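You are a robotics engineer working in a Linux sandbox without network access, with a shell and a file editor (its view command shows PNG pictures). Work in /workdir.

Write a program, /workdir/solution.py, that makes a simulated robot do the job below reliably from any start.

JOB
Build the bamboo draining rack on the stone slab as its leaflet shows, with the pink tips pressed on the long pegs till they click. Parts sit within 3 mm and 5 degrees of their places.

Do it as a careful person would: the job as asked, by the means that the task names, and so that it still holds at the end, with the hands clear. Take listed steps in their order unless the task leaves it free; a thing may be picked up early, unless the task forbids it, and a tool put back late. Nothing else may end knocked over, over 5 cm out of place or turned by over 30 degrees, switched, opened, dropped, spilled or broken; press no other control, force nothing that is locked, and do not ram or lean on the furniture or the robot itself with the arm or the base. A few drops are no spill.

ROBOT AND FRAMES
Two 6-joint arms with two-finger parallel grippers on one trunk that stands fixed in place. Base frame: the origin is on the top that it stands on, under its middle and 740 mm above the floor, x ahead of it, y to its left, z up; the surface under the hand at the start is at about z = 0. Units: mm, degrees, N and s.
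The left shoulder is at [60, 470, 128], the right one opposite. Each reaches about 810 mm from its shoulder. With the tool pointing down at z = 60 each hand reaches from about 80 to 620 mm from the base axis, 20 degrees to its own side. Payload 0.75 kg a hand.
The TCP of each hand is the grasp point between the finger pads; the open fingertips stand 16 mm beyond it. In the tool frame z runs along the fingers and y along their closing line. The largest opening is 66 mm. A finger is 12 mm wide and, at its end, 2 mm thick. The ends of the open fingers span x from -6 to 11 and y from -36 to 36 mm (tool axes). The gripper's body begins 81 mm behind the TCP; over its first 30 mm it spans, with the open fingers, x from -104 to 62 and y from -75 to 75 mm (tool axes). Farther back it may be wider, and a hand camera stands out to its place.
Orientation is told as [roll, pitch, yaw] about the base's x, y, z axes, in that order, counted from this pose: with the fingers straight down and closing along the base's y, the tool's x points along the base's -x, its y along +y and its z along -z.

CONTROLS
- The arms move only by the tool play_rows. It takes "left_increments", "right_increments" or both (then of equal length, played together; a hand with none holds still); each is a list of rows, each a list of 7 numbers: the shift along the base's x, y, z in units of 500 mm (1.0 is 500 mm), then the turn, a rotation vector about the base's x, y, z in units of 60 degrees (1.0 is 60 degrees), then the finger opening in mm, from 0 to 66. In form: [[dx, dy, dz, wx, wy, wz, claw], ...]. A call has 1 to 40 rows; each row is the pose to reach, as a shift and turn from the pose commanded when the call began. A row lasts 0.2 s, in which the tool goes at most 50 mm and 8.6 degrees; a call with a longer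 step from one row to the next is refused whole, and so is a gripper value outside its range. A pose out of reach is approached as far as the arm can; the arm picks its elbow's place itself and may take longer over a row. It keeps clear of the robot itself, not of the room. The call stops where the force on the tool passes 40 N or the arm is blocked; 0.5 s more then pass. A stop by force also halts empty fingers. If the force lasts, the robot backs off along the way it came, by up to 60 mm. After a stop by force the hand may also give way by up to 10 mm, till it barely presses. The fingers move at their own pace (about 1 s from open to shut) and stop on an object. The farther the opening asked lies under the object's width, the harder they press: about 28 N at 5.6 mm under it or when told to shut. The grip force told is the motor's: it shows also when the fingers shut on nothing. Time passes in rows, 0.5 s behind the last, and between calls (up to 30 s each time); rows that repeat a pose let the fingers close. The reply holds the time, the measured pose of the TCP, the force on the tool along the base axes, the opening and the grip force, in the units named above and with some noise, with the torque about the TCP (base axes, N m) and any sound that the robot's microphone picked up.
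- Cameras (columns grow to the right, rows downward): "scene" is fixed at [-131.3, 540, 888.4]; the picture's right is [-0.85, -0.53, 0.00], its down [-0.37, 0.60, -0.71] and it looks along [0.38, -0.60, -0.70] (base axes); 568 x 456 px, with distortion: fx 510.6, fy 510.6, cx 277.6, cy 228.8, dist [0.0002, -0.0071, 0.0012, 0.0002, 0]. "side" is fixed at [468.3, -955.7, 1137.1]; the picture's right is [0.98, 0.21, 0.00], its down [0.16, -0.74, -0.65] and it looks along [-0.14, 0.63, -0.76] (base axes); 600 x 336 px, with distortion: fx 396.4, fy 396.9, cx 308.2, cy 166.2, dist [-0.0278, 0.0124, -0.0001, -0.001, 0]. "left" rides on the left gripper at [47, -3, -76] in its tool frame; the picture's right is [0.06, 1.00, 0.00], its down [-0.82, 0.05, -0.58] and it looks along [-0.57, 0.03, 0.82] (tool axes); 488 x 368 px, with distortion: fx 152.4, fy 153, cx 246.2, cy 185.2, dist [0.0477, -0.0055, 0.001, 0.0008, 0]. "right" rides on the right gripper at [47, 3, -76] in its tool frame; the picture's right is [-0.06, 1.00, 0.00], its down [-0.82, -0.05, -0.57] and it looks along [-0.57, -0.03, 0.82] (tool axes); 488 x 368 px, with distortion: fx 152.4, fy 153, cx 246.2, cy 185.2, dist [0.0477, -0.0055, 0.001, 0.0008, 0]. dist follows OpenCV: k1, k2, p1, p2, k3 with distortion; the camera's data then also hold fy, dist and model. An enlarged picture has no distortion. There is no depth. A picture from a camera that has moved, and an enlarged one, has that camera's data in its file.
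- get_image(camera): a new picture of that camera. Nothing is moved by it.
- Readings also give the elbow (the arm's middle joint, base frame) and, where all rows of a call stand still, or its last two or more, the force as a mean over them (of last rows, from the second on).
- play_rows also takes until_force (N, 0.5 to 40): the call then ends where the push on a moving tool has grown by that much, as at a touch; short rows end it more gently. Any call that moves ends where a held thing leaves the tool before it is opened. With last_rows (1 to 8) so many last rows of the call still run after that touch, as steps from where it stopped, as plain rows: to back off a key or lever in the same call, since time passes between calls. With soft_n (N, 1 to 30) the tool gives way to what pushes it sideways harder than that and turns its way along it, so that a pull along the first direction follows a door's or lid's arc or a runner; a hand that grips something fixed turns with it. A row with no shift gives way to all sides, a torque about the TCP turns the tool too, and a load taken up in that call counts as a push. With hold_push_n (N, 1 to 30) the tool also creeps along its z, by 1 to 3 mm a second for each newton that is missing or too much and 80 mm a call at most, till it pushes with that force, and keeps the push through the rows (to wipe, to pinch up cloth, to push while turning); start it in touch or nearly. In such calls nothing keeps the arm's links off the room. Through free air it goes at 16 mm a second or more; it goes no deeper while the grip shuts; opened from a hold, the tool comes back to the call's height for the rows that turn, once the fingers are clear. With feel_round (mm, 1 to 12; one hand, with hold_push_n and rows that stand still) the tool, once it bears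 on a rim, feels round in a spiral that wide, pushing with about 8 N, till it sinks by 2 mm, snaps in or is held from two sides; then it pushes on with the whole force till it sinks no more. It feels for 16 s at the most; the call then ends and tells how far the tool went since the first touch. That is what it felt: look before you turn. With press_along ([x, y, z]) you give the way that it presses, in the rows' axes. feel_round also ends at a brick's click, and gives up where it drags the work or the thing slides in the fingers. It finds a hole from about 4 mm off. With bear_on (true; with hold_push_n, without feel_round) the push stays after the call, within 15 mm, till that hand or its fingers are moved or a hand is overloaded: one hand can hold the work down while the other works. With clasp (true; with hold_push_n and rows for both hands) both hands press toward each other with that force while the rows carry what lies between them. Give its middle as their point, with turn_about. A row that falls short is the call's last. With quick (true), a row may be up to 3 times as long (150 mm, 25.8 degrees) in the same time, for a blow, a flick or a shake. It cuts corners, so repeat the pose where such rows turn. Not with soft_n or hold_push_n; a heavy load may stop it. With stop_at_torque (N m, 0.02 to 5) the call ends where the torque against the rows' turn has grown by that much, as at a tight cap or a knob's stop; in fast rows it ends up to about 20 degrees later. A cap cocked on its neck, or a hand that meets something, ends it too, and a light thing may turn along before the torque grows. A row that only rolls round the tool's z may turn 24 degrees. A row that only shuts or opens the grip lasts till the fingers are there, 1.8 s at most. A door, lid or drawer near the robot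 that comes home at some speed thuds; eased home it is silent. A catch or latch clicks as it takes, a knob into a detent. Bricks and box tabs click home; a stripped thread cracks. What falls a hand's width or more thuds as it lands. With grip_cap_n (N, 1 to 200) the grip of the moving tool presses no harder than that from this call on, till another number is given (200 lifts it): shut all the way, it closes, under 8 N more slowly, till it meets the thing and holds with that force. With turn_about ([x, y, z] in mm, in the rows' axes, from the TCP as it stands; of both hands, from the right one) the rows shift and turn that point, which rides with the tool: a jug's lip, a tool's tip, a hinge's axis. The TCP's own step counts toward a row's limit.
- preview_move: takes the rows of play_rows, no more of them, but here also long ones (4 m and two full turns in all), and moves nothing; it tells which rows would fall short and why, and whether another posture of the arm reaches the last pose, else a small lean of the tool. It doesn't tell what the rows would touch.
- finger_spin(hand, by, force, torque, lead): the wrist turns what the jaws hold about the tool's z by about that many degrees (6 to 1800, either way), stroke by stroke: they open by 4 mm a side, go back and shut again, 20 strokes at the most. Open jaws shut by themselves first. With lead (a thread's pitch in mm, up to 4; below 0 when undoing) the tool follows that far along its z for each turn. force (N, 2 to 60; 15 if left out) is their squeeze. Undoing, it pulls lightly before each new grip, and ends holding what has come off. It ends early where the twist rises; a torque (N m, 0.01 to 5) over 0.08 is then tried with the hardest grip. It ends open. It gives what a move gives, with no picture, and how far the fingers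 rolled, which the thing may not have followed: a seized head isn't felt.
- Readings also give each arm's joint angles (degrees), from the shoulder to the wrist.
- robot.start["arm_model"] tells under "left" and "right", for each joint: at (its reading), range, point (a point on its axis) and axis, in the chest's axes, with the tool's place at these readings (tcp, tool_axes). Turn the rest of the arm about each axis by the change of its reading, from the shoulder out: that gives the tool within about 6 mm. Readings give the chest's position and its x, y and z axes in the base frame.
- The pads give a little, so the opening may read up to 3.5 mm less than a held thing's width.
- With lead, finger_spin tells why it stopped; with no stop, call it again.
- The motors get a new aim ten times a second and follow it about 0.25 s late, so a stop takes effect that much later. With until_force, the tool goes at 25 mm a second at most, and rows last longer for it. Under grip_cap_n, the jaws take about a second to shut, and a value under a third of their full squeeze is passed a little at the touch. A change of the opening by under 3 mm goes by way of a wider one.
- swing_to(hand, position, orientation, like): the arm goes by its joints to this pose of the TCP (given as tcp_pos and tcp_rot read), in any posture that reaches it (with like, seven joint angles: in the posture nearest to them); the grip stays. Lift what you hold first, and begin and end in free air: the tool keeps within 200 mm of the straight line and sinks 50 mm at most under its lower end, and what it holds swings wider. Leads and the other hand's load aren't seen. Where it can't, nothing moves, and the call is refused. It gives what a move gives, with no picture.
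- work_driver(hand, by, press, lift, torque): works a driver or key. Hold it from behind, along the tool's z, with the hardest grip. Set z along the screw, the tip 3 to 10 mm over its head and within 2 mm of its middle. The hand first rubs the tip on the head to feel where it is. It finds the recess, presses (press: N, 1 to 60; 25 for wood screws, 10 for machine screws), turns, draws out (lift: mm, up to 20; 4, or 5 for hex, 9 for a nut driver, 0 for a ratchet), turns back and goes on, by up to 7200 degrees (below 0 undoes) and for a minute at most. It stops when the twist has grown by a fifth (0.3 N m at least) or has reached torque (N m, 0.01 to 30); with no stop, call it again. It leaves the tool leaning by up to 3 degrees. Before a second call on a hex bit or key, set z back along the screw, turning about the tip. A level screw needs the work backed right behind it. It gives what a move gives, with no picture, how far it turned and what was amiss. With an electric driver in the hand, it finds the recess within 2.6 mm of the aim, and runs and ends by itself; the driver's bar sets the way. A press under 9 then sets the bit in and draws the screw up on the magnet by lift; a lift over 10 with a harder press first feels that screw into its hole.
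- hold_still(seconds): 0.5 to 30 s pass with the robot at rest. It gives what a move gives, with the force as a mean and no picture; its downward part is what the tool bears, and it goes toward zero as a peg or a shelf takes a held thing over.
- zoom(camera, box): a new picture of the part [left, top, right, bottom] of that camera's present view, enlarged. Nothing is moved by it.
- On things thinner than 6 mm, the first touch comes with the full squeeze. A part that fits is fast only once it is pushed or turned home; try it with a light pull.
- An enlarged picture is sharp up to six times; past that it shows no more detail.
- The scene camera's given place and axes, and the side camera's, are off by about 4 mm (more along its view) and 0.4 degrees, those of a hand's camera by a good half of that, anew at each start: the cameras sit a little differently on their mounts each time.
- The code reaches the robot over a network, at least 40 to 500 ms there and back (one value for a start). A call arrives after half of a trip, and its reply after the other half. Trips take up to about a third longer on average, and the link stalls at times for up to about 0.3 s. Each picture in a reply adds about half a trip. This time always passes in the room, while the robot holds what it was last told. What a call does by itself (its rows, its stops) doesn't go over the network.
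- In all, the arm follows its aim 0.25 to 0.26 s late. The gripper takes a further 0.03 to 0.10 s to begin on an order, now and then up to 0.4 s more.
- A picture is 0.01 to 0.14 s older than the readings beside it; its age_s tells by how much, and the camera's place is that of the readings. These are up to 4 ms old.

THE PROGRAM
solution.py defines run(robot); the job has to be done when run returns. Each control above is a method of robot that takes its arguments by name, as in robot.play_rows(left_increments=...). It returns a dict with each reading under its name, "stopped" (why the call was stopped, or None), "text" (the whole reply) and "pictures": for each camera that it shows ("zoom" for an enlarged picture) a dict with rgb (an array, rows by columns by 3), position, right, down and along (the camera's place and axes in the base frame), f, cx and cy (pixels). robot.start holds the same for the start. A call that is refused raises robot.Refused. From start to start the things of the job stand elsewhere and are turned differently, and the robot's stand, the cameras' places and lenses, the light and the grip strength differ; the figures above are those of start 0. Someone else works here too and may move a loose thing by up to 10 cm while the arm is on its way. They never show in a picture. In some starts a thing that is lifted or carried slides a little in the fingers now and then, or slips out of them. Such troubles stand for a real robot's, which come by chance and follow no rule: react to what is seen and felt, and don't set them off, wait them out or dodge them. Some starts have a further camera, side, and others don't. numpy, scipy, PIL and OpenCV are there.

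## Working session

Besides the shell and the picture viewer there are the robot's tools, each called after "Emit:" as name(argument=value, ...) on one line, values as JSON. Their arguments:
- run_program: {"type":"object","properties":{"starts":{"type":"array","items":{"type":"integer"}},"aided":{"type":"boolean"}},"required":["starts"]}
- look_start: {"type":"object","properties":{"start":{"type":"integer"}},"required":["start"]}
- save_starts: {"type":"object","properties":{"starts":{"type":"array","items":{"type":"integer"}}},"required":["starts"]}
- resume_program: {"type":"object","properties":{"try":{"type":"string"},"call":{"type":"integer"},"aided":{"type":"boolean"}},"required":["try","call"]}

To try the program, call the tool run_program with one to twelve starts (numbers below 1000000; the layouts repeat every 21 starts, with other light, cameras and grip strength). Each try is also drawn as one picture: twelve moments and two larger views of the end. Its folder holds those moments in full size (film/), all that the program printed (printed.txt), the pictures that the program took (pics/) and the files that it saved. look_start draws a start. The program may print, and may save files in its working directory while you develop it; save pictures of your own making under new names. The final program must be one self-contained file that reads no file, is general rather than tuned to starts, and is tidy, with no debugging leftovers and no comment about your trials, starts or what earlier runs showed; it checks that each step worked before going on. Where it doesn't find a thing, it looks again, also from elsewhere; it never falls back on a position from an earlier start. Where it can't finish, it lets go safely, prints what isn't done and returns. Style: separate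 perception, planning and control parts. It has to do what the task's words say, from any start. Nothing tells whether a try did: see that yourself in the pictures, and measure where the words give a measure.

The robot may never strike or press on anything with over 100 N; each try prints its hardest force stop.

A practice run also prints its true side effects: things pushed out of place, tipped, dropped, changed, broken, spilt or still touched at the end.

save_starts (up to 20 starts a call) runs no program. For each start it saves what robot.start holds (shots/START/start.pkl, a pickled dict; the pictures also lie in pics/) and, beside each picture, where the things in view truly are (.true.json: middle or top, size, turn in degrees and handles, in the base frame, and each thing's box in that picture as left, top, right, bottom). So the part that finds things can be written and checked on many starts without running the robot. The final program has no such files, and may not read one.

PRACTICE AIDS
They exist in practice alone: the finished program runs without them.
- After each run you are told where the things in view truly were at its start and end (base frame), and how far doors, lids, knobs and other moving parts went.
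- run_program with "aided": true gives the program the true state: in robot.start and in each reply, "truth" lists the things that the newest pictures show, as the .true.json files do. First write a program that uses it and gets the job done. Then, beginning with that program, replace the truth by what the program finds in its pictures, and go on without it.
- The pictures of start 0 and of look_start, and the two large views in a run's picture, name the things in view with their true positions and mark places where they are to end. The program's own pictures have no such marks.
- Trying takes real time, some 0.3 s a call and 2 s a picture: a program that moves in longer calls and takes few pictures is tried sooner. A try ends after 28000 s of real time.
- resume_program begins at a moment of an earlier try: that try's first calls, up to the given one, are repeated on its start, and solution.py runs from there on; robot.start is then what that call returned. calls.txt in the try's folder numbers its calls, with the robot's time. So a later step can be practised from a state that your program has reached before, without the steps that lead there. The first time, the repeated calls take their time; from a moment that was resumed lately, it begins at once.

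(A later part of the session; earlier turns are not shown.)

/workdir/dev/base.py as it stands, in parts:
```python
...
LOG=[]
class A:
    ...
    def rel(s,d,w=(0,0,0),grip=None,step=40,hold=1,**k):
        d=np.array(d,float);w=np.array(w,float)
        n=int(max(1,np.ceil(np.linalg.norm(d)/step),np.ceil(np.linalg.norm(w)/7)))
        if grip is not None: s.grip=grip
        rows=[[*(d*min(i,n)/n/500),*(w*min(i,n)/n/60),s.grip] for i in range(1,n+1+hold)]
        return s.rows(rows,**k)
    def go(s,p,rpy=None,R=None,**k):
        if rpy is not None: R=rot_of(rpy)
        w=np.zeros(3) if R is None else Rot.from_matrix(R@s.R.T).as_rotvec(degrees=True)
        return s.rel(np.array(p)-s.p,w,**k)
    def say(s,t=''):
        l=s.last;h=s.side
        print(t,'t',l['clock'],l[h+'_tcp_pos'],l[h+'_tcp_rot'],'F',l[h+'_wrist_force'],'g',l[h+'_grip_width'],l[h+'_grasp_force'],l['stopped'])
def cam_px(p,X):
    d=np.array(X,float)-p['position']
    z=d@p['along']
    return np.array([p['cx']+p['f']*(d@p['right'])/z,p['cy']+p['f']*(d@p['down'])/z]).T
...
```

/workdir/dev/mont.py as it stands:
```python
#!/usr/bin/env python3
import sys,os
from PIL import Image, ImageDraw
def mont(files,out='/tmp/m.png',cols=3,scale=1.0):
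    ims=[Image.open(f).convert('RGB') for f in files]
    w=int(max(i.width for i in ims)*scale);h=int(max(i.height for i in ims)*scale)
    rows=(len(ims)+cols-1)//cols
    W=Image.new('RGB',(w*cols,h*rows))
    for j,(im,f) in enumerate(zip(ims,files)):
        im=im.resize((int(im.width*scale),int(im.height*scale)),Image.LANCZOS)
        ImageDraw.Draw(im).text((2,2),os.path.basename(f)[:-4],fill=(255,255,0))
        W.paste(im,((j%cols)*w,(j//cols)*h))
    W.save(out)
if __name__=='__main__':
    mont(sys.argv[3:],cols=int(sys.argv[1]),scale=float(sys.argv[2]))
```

Emit:
run_program(starts=[13,12,17], aided=true)

```text
start 13: the program ran to its end; ended at 6 s after 16 calls; force stops 0; side effects: none; picture: runs/004_start13/film.png
truly, at the start (base frame, mm): drip slab middle [310.0, -129.0, 11.0], turned -90.0 degrees; notched rail middle [430.0, -143.0, 19.0], turned -92.0 degrees; notched rail middle [494.0, -153.0, 19.0], turned -89.0 degrees; cross bar middle [137.0, 213.0, 10.0], turned -155.0 degrees; cross bar middle [259.0, 164.0, 10.0], turned 22.0 degrees; cross bar middle [104.0, 12.0, 10.0], turned -163.0 degrees; cross bar middle [401.0, 140.0, 10.0], turned 13.0 degrees; long peg middle [185.0, -324.0, 69.0], turned -104.0 degrees; long peg middle [224.0, -333.0, 69.0], turned -104.0 degrees; long peg middle [264.0, -343.0, 69.0], turned -104.0 degrees; long peg middle [304.0, -353.0, 69.0], turned -104.0 degrees; short peg middle [174.0, -367.0, 46.0], turned -104.0 degrees; short peg middle [214.0, -376.0, 46.0], turned -104.0 degrees; short peg middle [254.0, -386.0, 46.0], turned -104.0 degrees; short peg middle [294.0, -395.0, 46.0], turned -104.0 degrees; cup plate middle [522.0, 166.0, 7.0], turned -82.0 degrees
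truly, at the end (base frame, mm): drip slab middle [310.0, -129.0, 11.0], turned -90.0 degrees; notched rail middle [430.0, -143.0, 19.0], turned -92.0 degrees; notched rail middle [494.0, -153.0, 19.0], turned -89.0 degrees; cross bar middle [137.0, 213.0, 10.0], turned -155.0 degrees; cross bar middle [259.0, 164.0, 10.0], turned 22.0 degrees; cross bar middle [104.0, 12.0, 10.0], turned -163.0 degrees; cross bar middle [401.0, 140.0, 10.0], turned 13.0 degrees; long peg middle [185.0, -324.0, 69.0], turned -104.0 degrees; long peg middle [224.0, -333.0, 69.0], turned -104.0 degrees; long peg middle [264.0, -343.0, 69.0], turned -104.0 degrees; long peg middle [304.0, -353.0, 69.0], turned -104.0 degrees; short peg middle [174.0, -367.0, 46.0], turned -104.0 degrees; short peg middle [214.0, -376.0, 46.0], turned -104.0 degrees; short peg middle [254.0, -386.0, 46.0], turned -104.0 degrees; short peg middle [294.0, -395.0, 46.0], turned -104.0 degrees; cup plate middle [522.0, 166.0, 7.0], turned -82.0 degrees
T0 1797877593.8416395
T1 1797877618.2038753

start 12: the program ran to its end; ended at 7 s after 16 calls; force stops 0; side effects: none; picture: runs/004_start12/film.png
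truly, at the start (base frame, mm): drip slab middle [303.0, -134.0, 11.0], turned -86.0 degrees; notched rail middle [430.0, -157.0, 19.0], turned -92.0 degrees; notched rail middle [477.0, -135.0, 19.0], turned -90.0 degrees; cross bar middle [154.0, 184.0, 10.0], turned -136.0 degrees; cross bar middle [272.0, 120.0, 10.0], turned -168.0 degrees; cross bar middle [140.0, -132.0, 10.0], turned 164.0 degrees; cross bar middle [344.0, 135.0, 10.0], turned -2.0 degrees; long peg middle [235.0, -355.0, 69.0], turned -95.0 degrees; long peg middle [276.0, -359.0, 69.0], turned -95.0 degrees; long peg middle [317.0, -363.0, 69.0], turned -95.0 degrees; long peg middle [358.0, -366.0, 69.0], turned -95.0 degrees; short peg middle [231.0, -399.0, 46.0], turned -95.0 degrees; short peg middle [272.0, -403.0, 46.0], turned -95.0 degrees; short peg middle [313.0, -406.0, 46.0], turned -95.0 degrees; short peg middle [354.0, -410.0, 46.0], turned -95.0 degrees; cup plate middle [458.0, 125.0, 7.0], turned 3.0 degrees
truly, at the end (base frame, mm): drip slab middle [303.0, -134.0, 11.0], turned -86.0 degrees; notched rail middle [430.0, -157.0, 19.0], turned -92.0 degrees; notched rail middle [477.0, -135.0, 19.0], turned -90.0 degrees; cross bar middle [154.0, 184.0, 10.0], turned -136.0 degrees; cross bar middle [272.0, 120.0, 10.0], turned -168.0 degrees; cross bar middle [140.0, -132.0, 10.0], turned 164.0 degrees; cross bar middle [344.0, 135.0, 10.0], turned -2.0 degrees; long peg middle [235.0, -355.0, 69.0], turned -95.0 degrees; long peg middle [276.0, -359.0, 69.0], turned -95.0 degrees; long peg middle [317.0, -363.0, 69.0], turned -95.0 degrees; long peg middle [358.0, -366.0, 69.0], turned -95.0 degrees; short peg middle [231.0, -399.0, 46.0], turned -95.0 degrees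; short peg middle [272.0, -403.0, 46.0], turned -95.0 degrees; short peg middle [313.0, -406.0, 46.0], turned -95.0 degrees; short peg middle [354.0, -410.0, 46.0], turned -95.0 degrees; cup plate middle [458.0, 125.0, 7.0], turned 3.0 degrees
T0 1797877592.4186666
T1 1797877619.8973403

start 17: the program ran to its end; ended at 2 s after 16 calls; force stops 0; side effects: none; picture: runs/004_start17/film.png
truly, at the start (base frame, mm): drip slab middle [299.0, -142.0, 11.0], turned -92.0 degrees; notched rail middle [427.0, -150.0, 19.0], turned -86.0 degrees; notched rail middle [488.0, -115.0, 19.0], turned -88.0 degrees; cross bar middle [234.0, 139.0, 10.0], turned 8.0 degrees; cross bar middle [282.0, 130.0, 10.0], turned 0.0 degrees; cross bar middle [405.0, 114.0, 10.0], turned 16.0 degrees; cross bar middle [151.0, 10.0, 10.0], turned -18.0 degrees; long peg middle [202.0, -353.0, 69.0], turned -86.0 degrees; long peg middle [243.0, -350.0, 69.0], turned -86.0 degrees; long peg middle [284.0, -347.0, 69.0], turned -86.0 degrees; long peg middle [325.0, -344.0, 69.0], turned -86.0 degrees; short peg middle [205.0, -397.0, 46.0], turned -86.0 degrees; short peg middle [246.0, -394.0, 46.0], turned -86.0 degrees; short peg middle [287.0, -391.0, 46.0], turned -86.0 degrees; short peg middle [328.0, -388.0, 46.0], turned -86.0 degrees; cup plate middle [527.0, 149.0, 7.0], turned 80.0 degrees
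truly, at the end (base frame, mm): drip slab middle [299.0, -142.0, 11.0], turned -92.0 degrees; notched rail middle [427.0, -150.0, 19.0], turned -86.0 degrees; notched rail middle [488.0, -115.0, 19.0], turned -88.0 degrees; cross bar middle [234.0, 139.0, 10.0], turned 8.0 degrees; cross bar middle [282.0, 130.0, 10.0], turned 0.0 degrees; cross bar middle [405.0, 114.0, 10.0], turned 16.0 degrees; cross bar middle [151.0, 10.0, 10.0], turned -18.0 degrees; long peg middle [202.0, -353.0, 69.0], turned -86.0 degrees; long peg middle [243.0, -350.0, 69.0], turned -86.0 degrees; long peg middle [284.0, -347.0, 69.0], turned -86.0 degrees; long peg middle [325.0, -344.0, 69.0], turned -86.0 degrees; short peg middle [205.0, -397.0, 46.0], turned -86.0 degrees; short peg middle [246.0, -394.0, 46.0], turned -86.0 degrees; short peg middle [287.0, -391.0, 46.0], turned -86.0 degrees; short peg middle [328.0, -388.0, 46.0], turned -86.0 degrees; cup plate middle [527.0, 149.0, 7.0], turned 80.0 degrees
T0 1797877595.5176947
T1 1797877615.7976735
```

```bash
cd /workdir; ls runs; cat runs/*start1[237]/printed.txt; dev/mont.py 4 0.85 runs/*_start13/pics/0*zoom.png
```

```text
002_start0
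003_start0
004_start12
004_start13
004_start17
T0 1797877592.4186666
T1 1797877619.8973403
T0 1797877593.8416395
T1 1797877618.2038753
T0 1797877595.5176947
T1 1797877615.7976735
```

View /tmp/m.png

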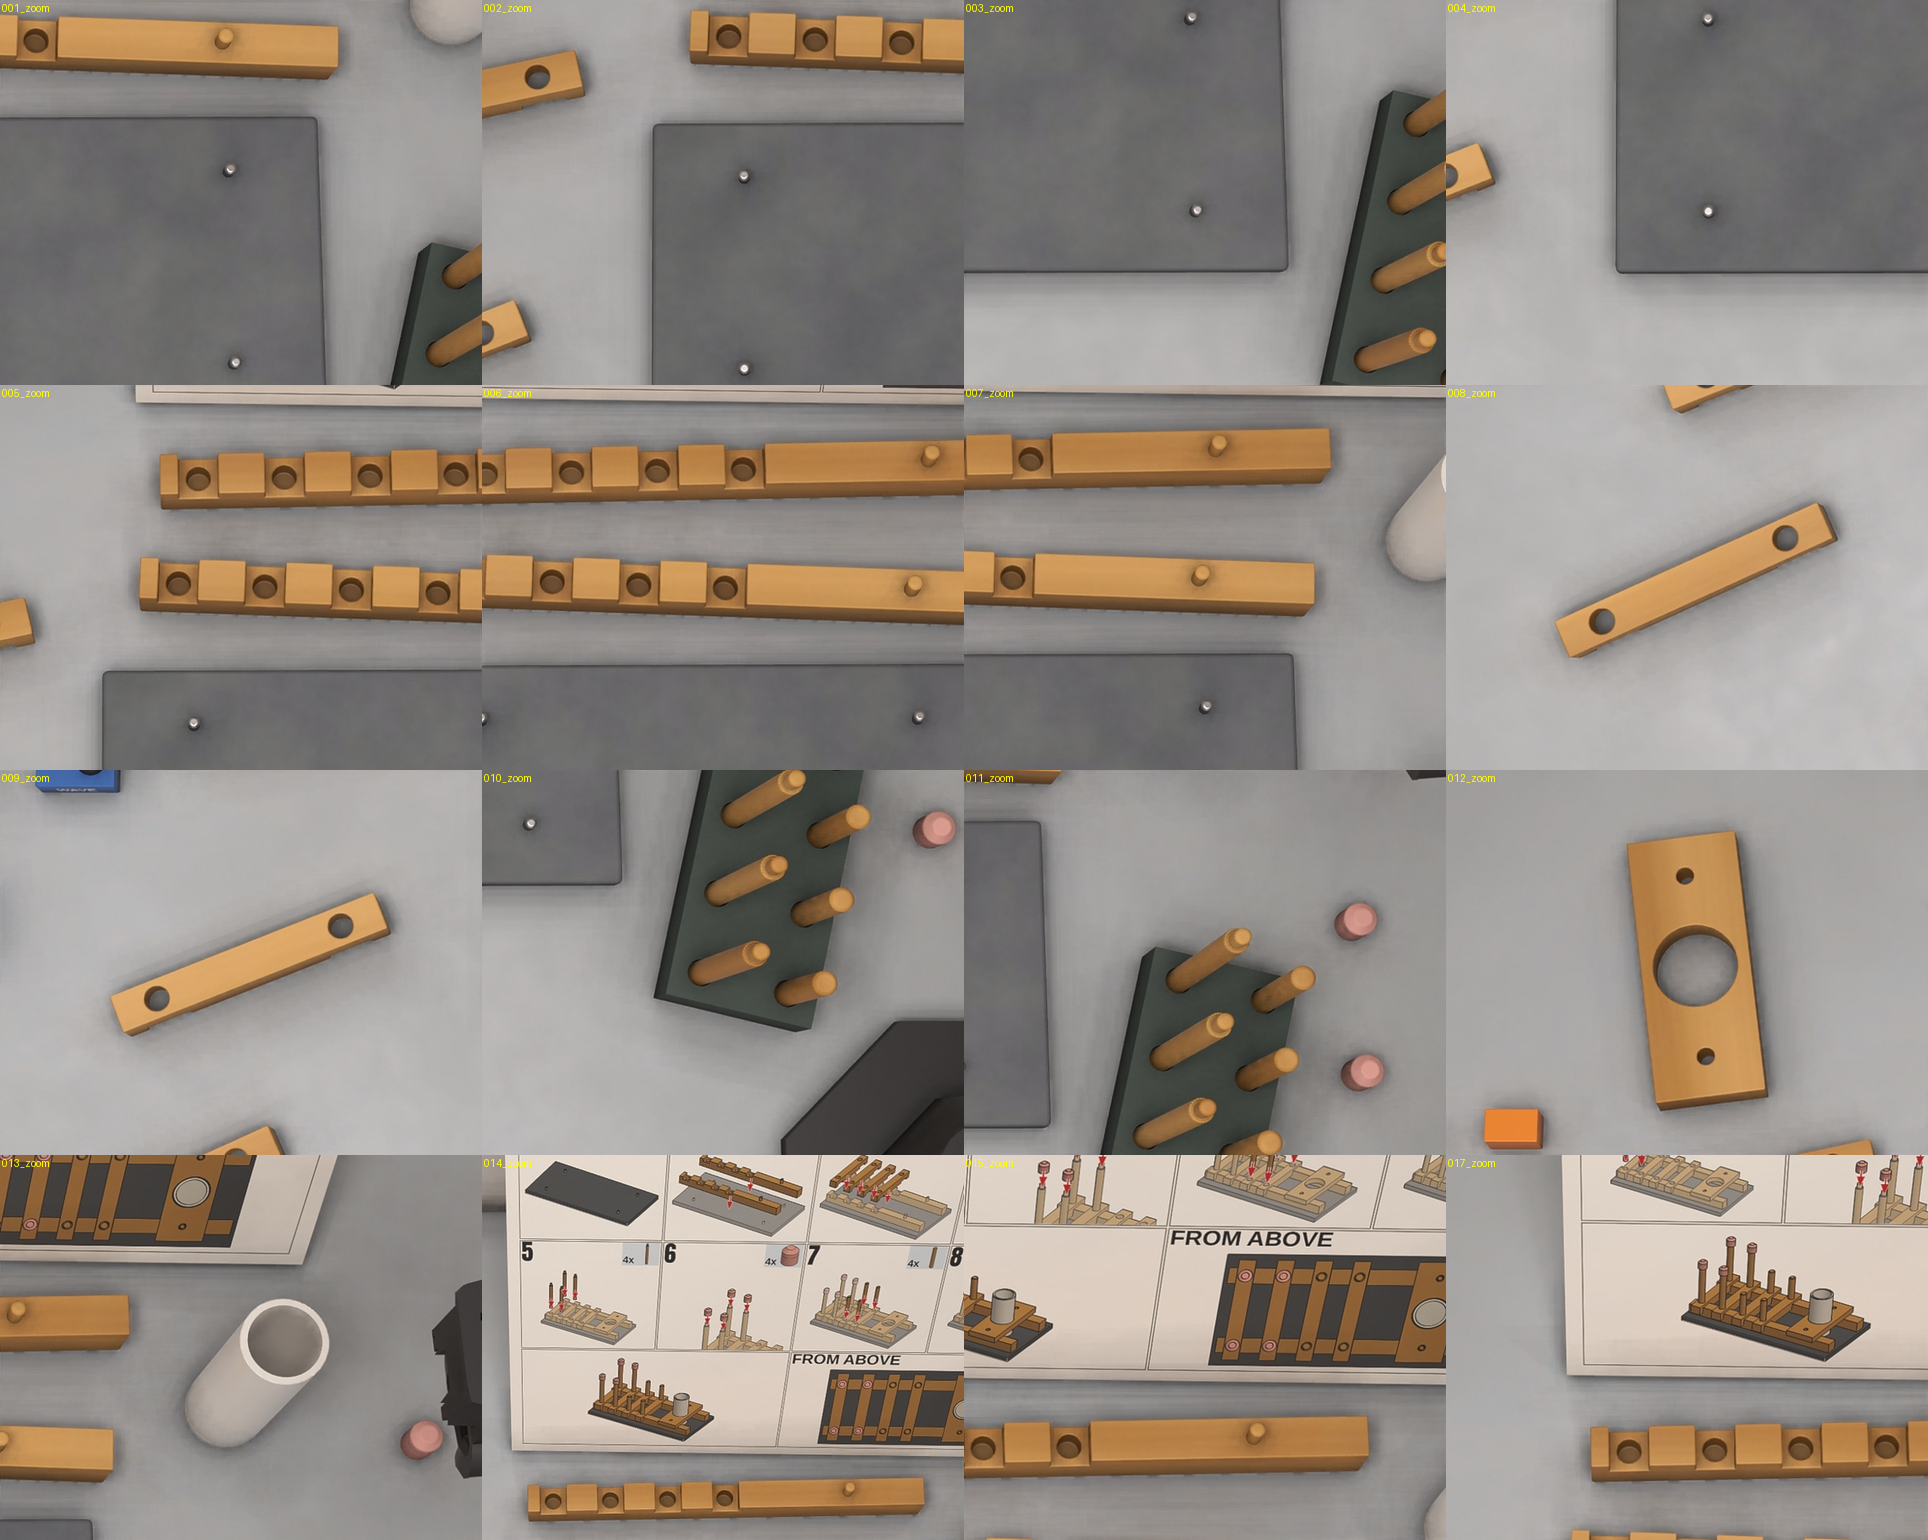

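```bash
cd /workdir; ls runs/004_start12/pics/*zoom.png runs/004_start17/pics/*zoom.png | wc -l; cd runs; ../dev/mont.py 4 0.8 004_start12/pics/00[15678]_zoom.png 004_start12/pics/01[0-2]_zoom.png 004_start17/pics/00[789]_zoom.png 004_start17/pics/013_zoom.png
```

```text
32
```

View /tmp/m.png

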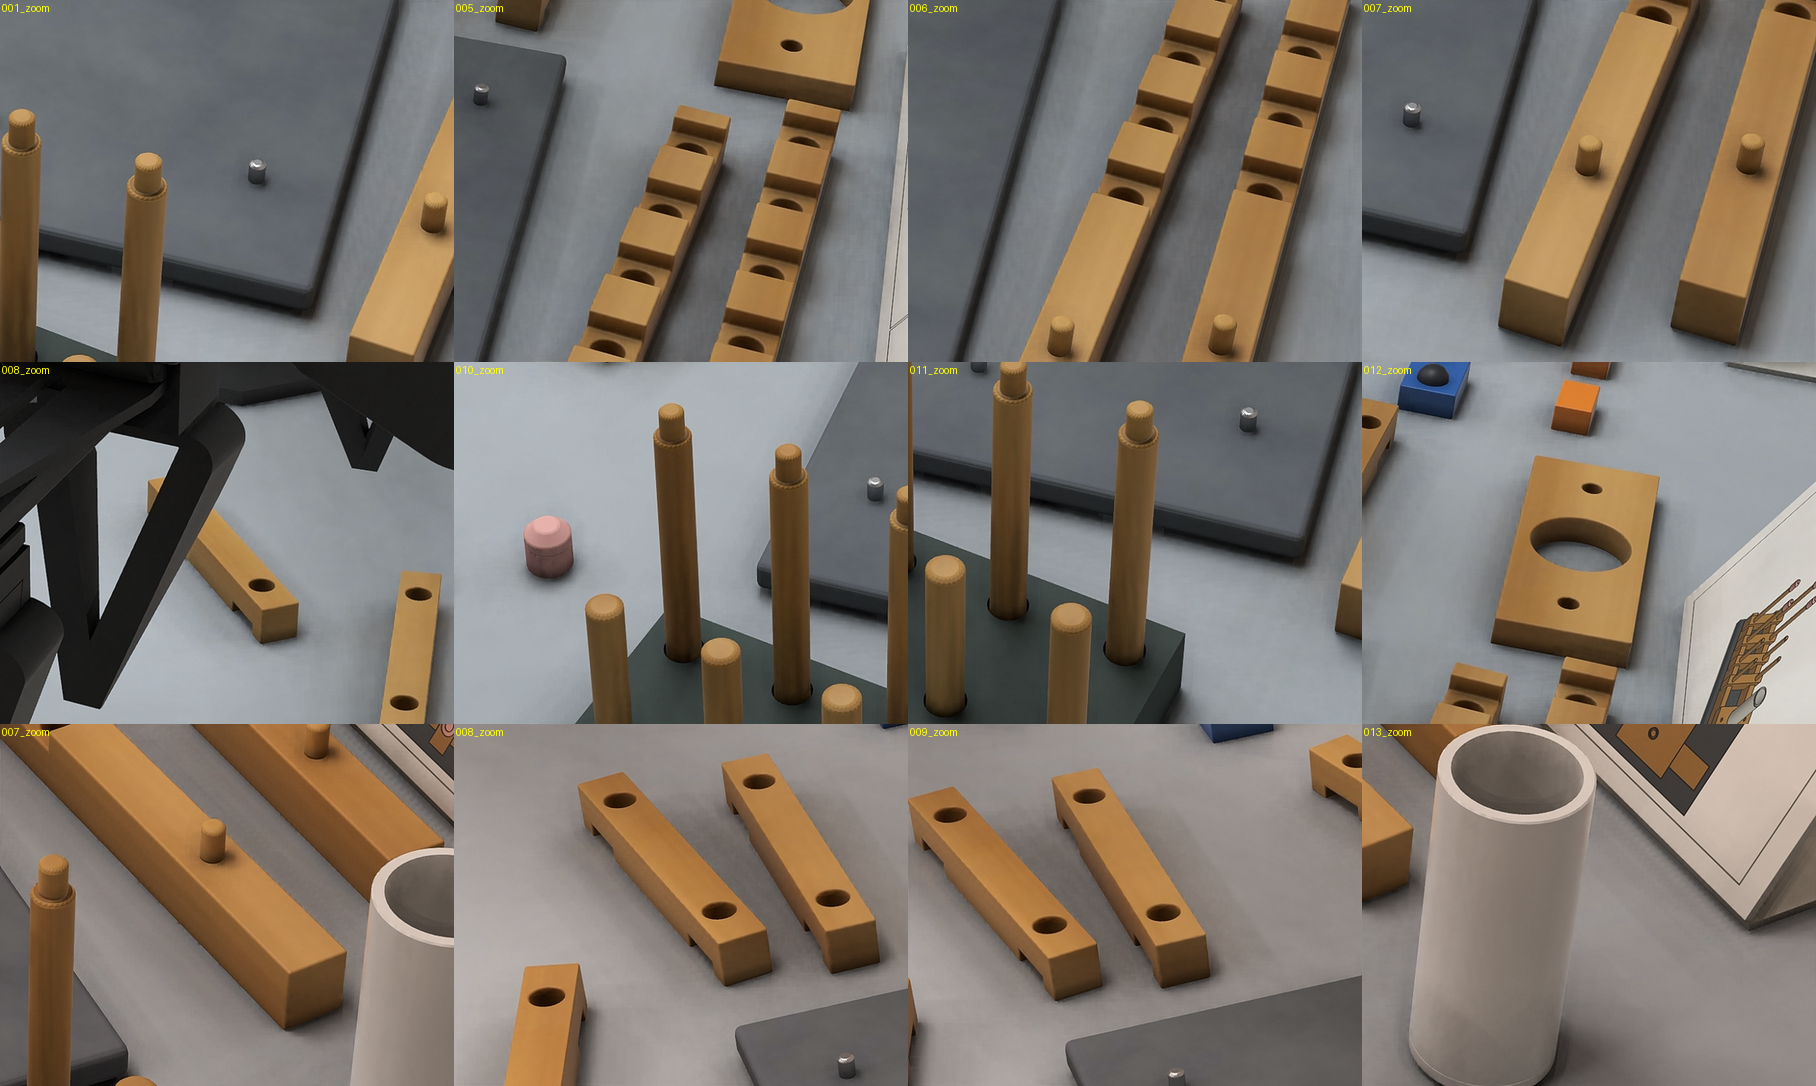

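```bash
cd /workdir; cat > dev/rect.py <<'EOF'
import json,numpy as np,cv2
from PIL import Image
def load(f):
    p=json.load(open(f[:-4]+'.json')); p={k:(np.array(v) if isinstance(v,list) else v) for k,v in p.items()}
    p['rgb']=np.array(Image.open(f).convert('RGB')); return p
def proj(p,X):
    d=X-p['position']; z=d@p['along']
    return np.stack([p['cx']+p['f']*(d@p['right'])/z,p['cy']+p['f']*(d@p['down'])/z],-1)
def rect(p,c,yaw,z,xr,yr,s=5):
    y=np.radians(yaw); ex=np.array([np.cos(y),np.sin(y),0]); ey=np.array([-ex[1],ex[0],0])
    xs=np.arange(xr[0],xr[1],1/s); ys=np.arange(yr[1],yr[0],-1/s)
    X=np.array([c[0],c[1],z])+xs[None,:,None]*ex+ys[:,None,None]*ey
    uv=proj(p,X).astype(np.float32)
    im=cv2.remap(p['rgb'],uv[...,0],uv[...,1],cv2.INTER_CUBIC)
    for x in range(int(np.ceil(xr[0]/10))*10,xr[1],10):
        u=int((x-xr[0])*s); cv2.line(im,(u,0),(u,im.shape[0]),(0,255,255),1); cv2.putText(im,str(x),(u+2,12),0,0.4,(255,0,0))
    for v in range(int(np.ceil(yr[0]/10))*10,yr[1],10):
        u=int((yr[1]-v)*s); cv2.line(im,(0,u),(im.shape[1],u),(0,255,255),1); cv2.putText(im,str(v),(0,u-2),0,0.4,(255,0,0))
    return im
if __name__=='__main__':
    L=lambda n:load(f'runs/004_start13/pics/{n:03d}_zoom.png')
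    a=np.hstack([rect(L(5),(430,-143),-92,24,(-170,0),(-25,25)),rect(L(7),(430,-143),-92,24,(0,170),(-25,25))])
    b=np.hstack([rect(L(2),(310,-129),-90,14,(-170,0),(30,90)),rect(L(1),(310,-129),-90,14,(0,170),(30,90))])
    c=np.hstack([rect(L(8),(137,213),-65,20,(-85,85),(-40,40)),rect(L(12),(522,166),8,14,(-85,85),(-40,40))])
    Image.fromarray(np.vstack([a,b,c])).save('/tmp/m.png')
EOF
python3 dev/rect.py
```

```text
(no output)
```

View /tmp/m.png

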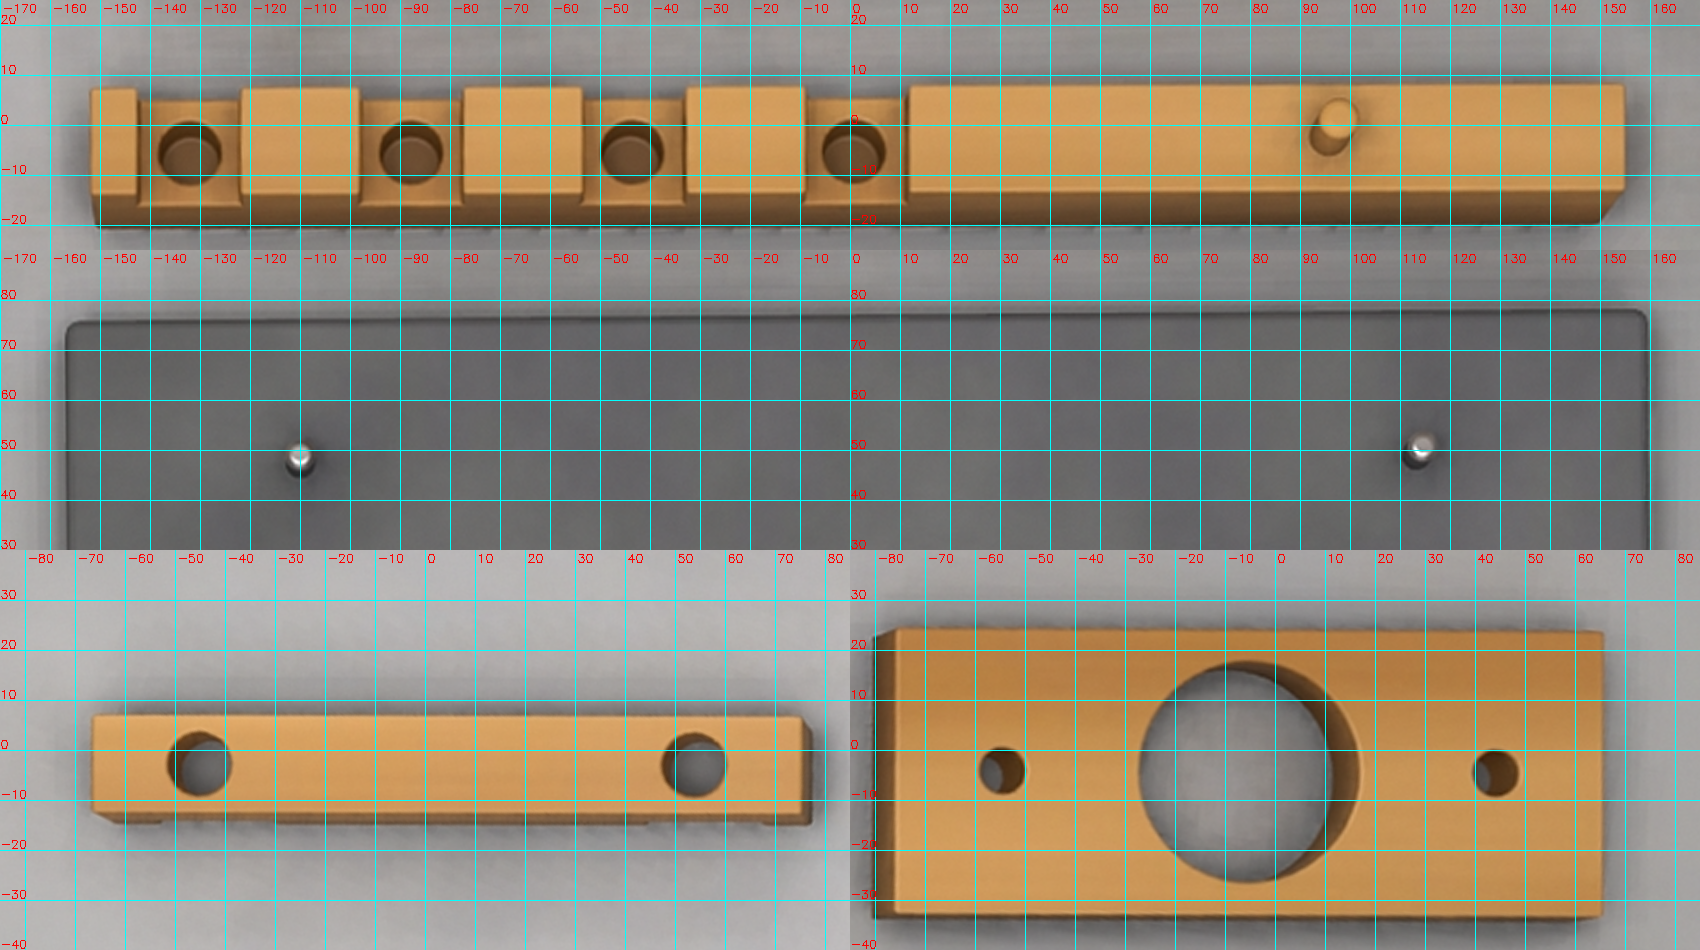

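```bash
cd /workdir; cat > dev/e3.py <<'EOF'
def shot(robot,a,tag,k=2.0,wide=True):
    if wide:
        r=robot.get_image(camera=a.side); LOG.append(('pic',tag,{x:y for x,y in a.last.items() if x!='pictures'},r['pictures'][a.side]))
    r=robot.zoom(camera=a.side,box=[110,0,378,202]); LOG.append(('pic',tag,{x:y for x,y in a.last.items() if x!='pictures'},r['pictures']['zoom']))
def run(robot):
    a=A(robot,'right')
    LOG.append(('start',{k:v for k,v in robot.start.items()}))
    a.go([280,-200,277],[0,0,0])
    poses=[([300,-140,200],0),([300,-140,200],45),([300,-140,200],90),([300,-140,120],90),([300,-140,120],45),([300,-140,120],0),([300,-140,120],-45),([300,-140,120],-90),
      ([300,-20,120],-90),([300,20,120],0),([380,-60,120],0),([380,-220,160],0),([240,-220,200],0),([240,-60,200],0),([260,-60,80],0),([340,-160,80],0),([300,-140,260],0),([300,-140,140],0)]
    for p,y in poses:
        a.go(p,[0,0,y],hold=2); a.say(); shot(robot,a,'pose')
    for ax in range(3):
        for sgn,n in((1,8),(-1,14),(1,8)):
            for i in range(n):
                d=np.zeros(3); d[ax]=sgn*1.0
                a.rel(d,hold=1); a.say(f'ax{ax} {sgn}')
                if i%2==1: shot(robot,a,f'ax{ax}',wide=False)
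    for sgn,n in((1,6),(-1,10),(1,6)):
        for i in range(n):
            a.rel([0,0,0],[0,0,sgn*0.4],hold=1); a.say(f'yaw {sgn}')
            if i%2==1: shot(robot,a,f'yaw',wide=False)
    for g in (66,30,12,0):
        a.rel([0,0,0],grip=g,hold=3); a.say('grip')
        r=robot.zoom(camera='right',box=[164,110,326,232]); LOG.append(('pic',f'grip{g}',{x:y for x,y in a.last.items() if x!='pictures'},r['pictures']['zoom']))
    pickle.dump(LOG,open('log.pkl','wb'))
EOF
cat dev/base.py dev/e3.py > solution.py
```

```text
(no output)
```

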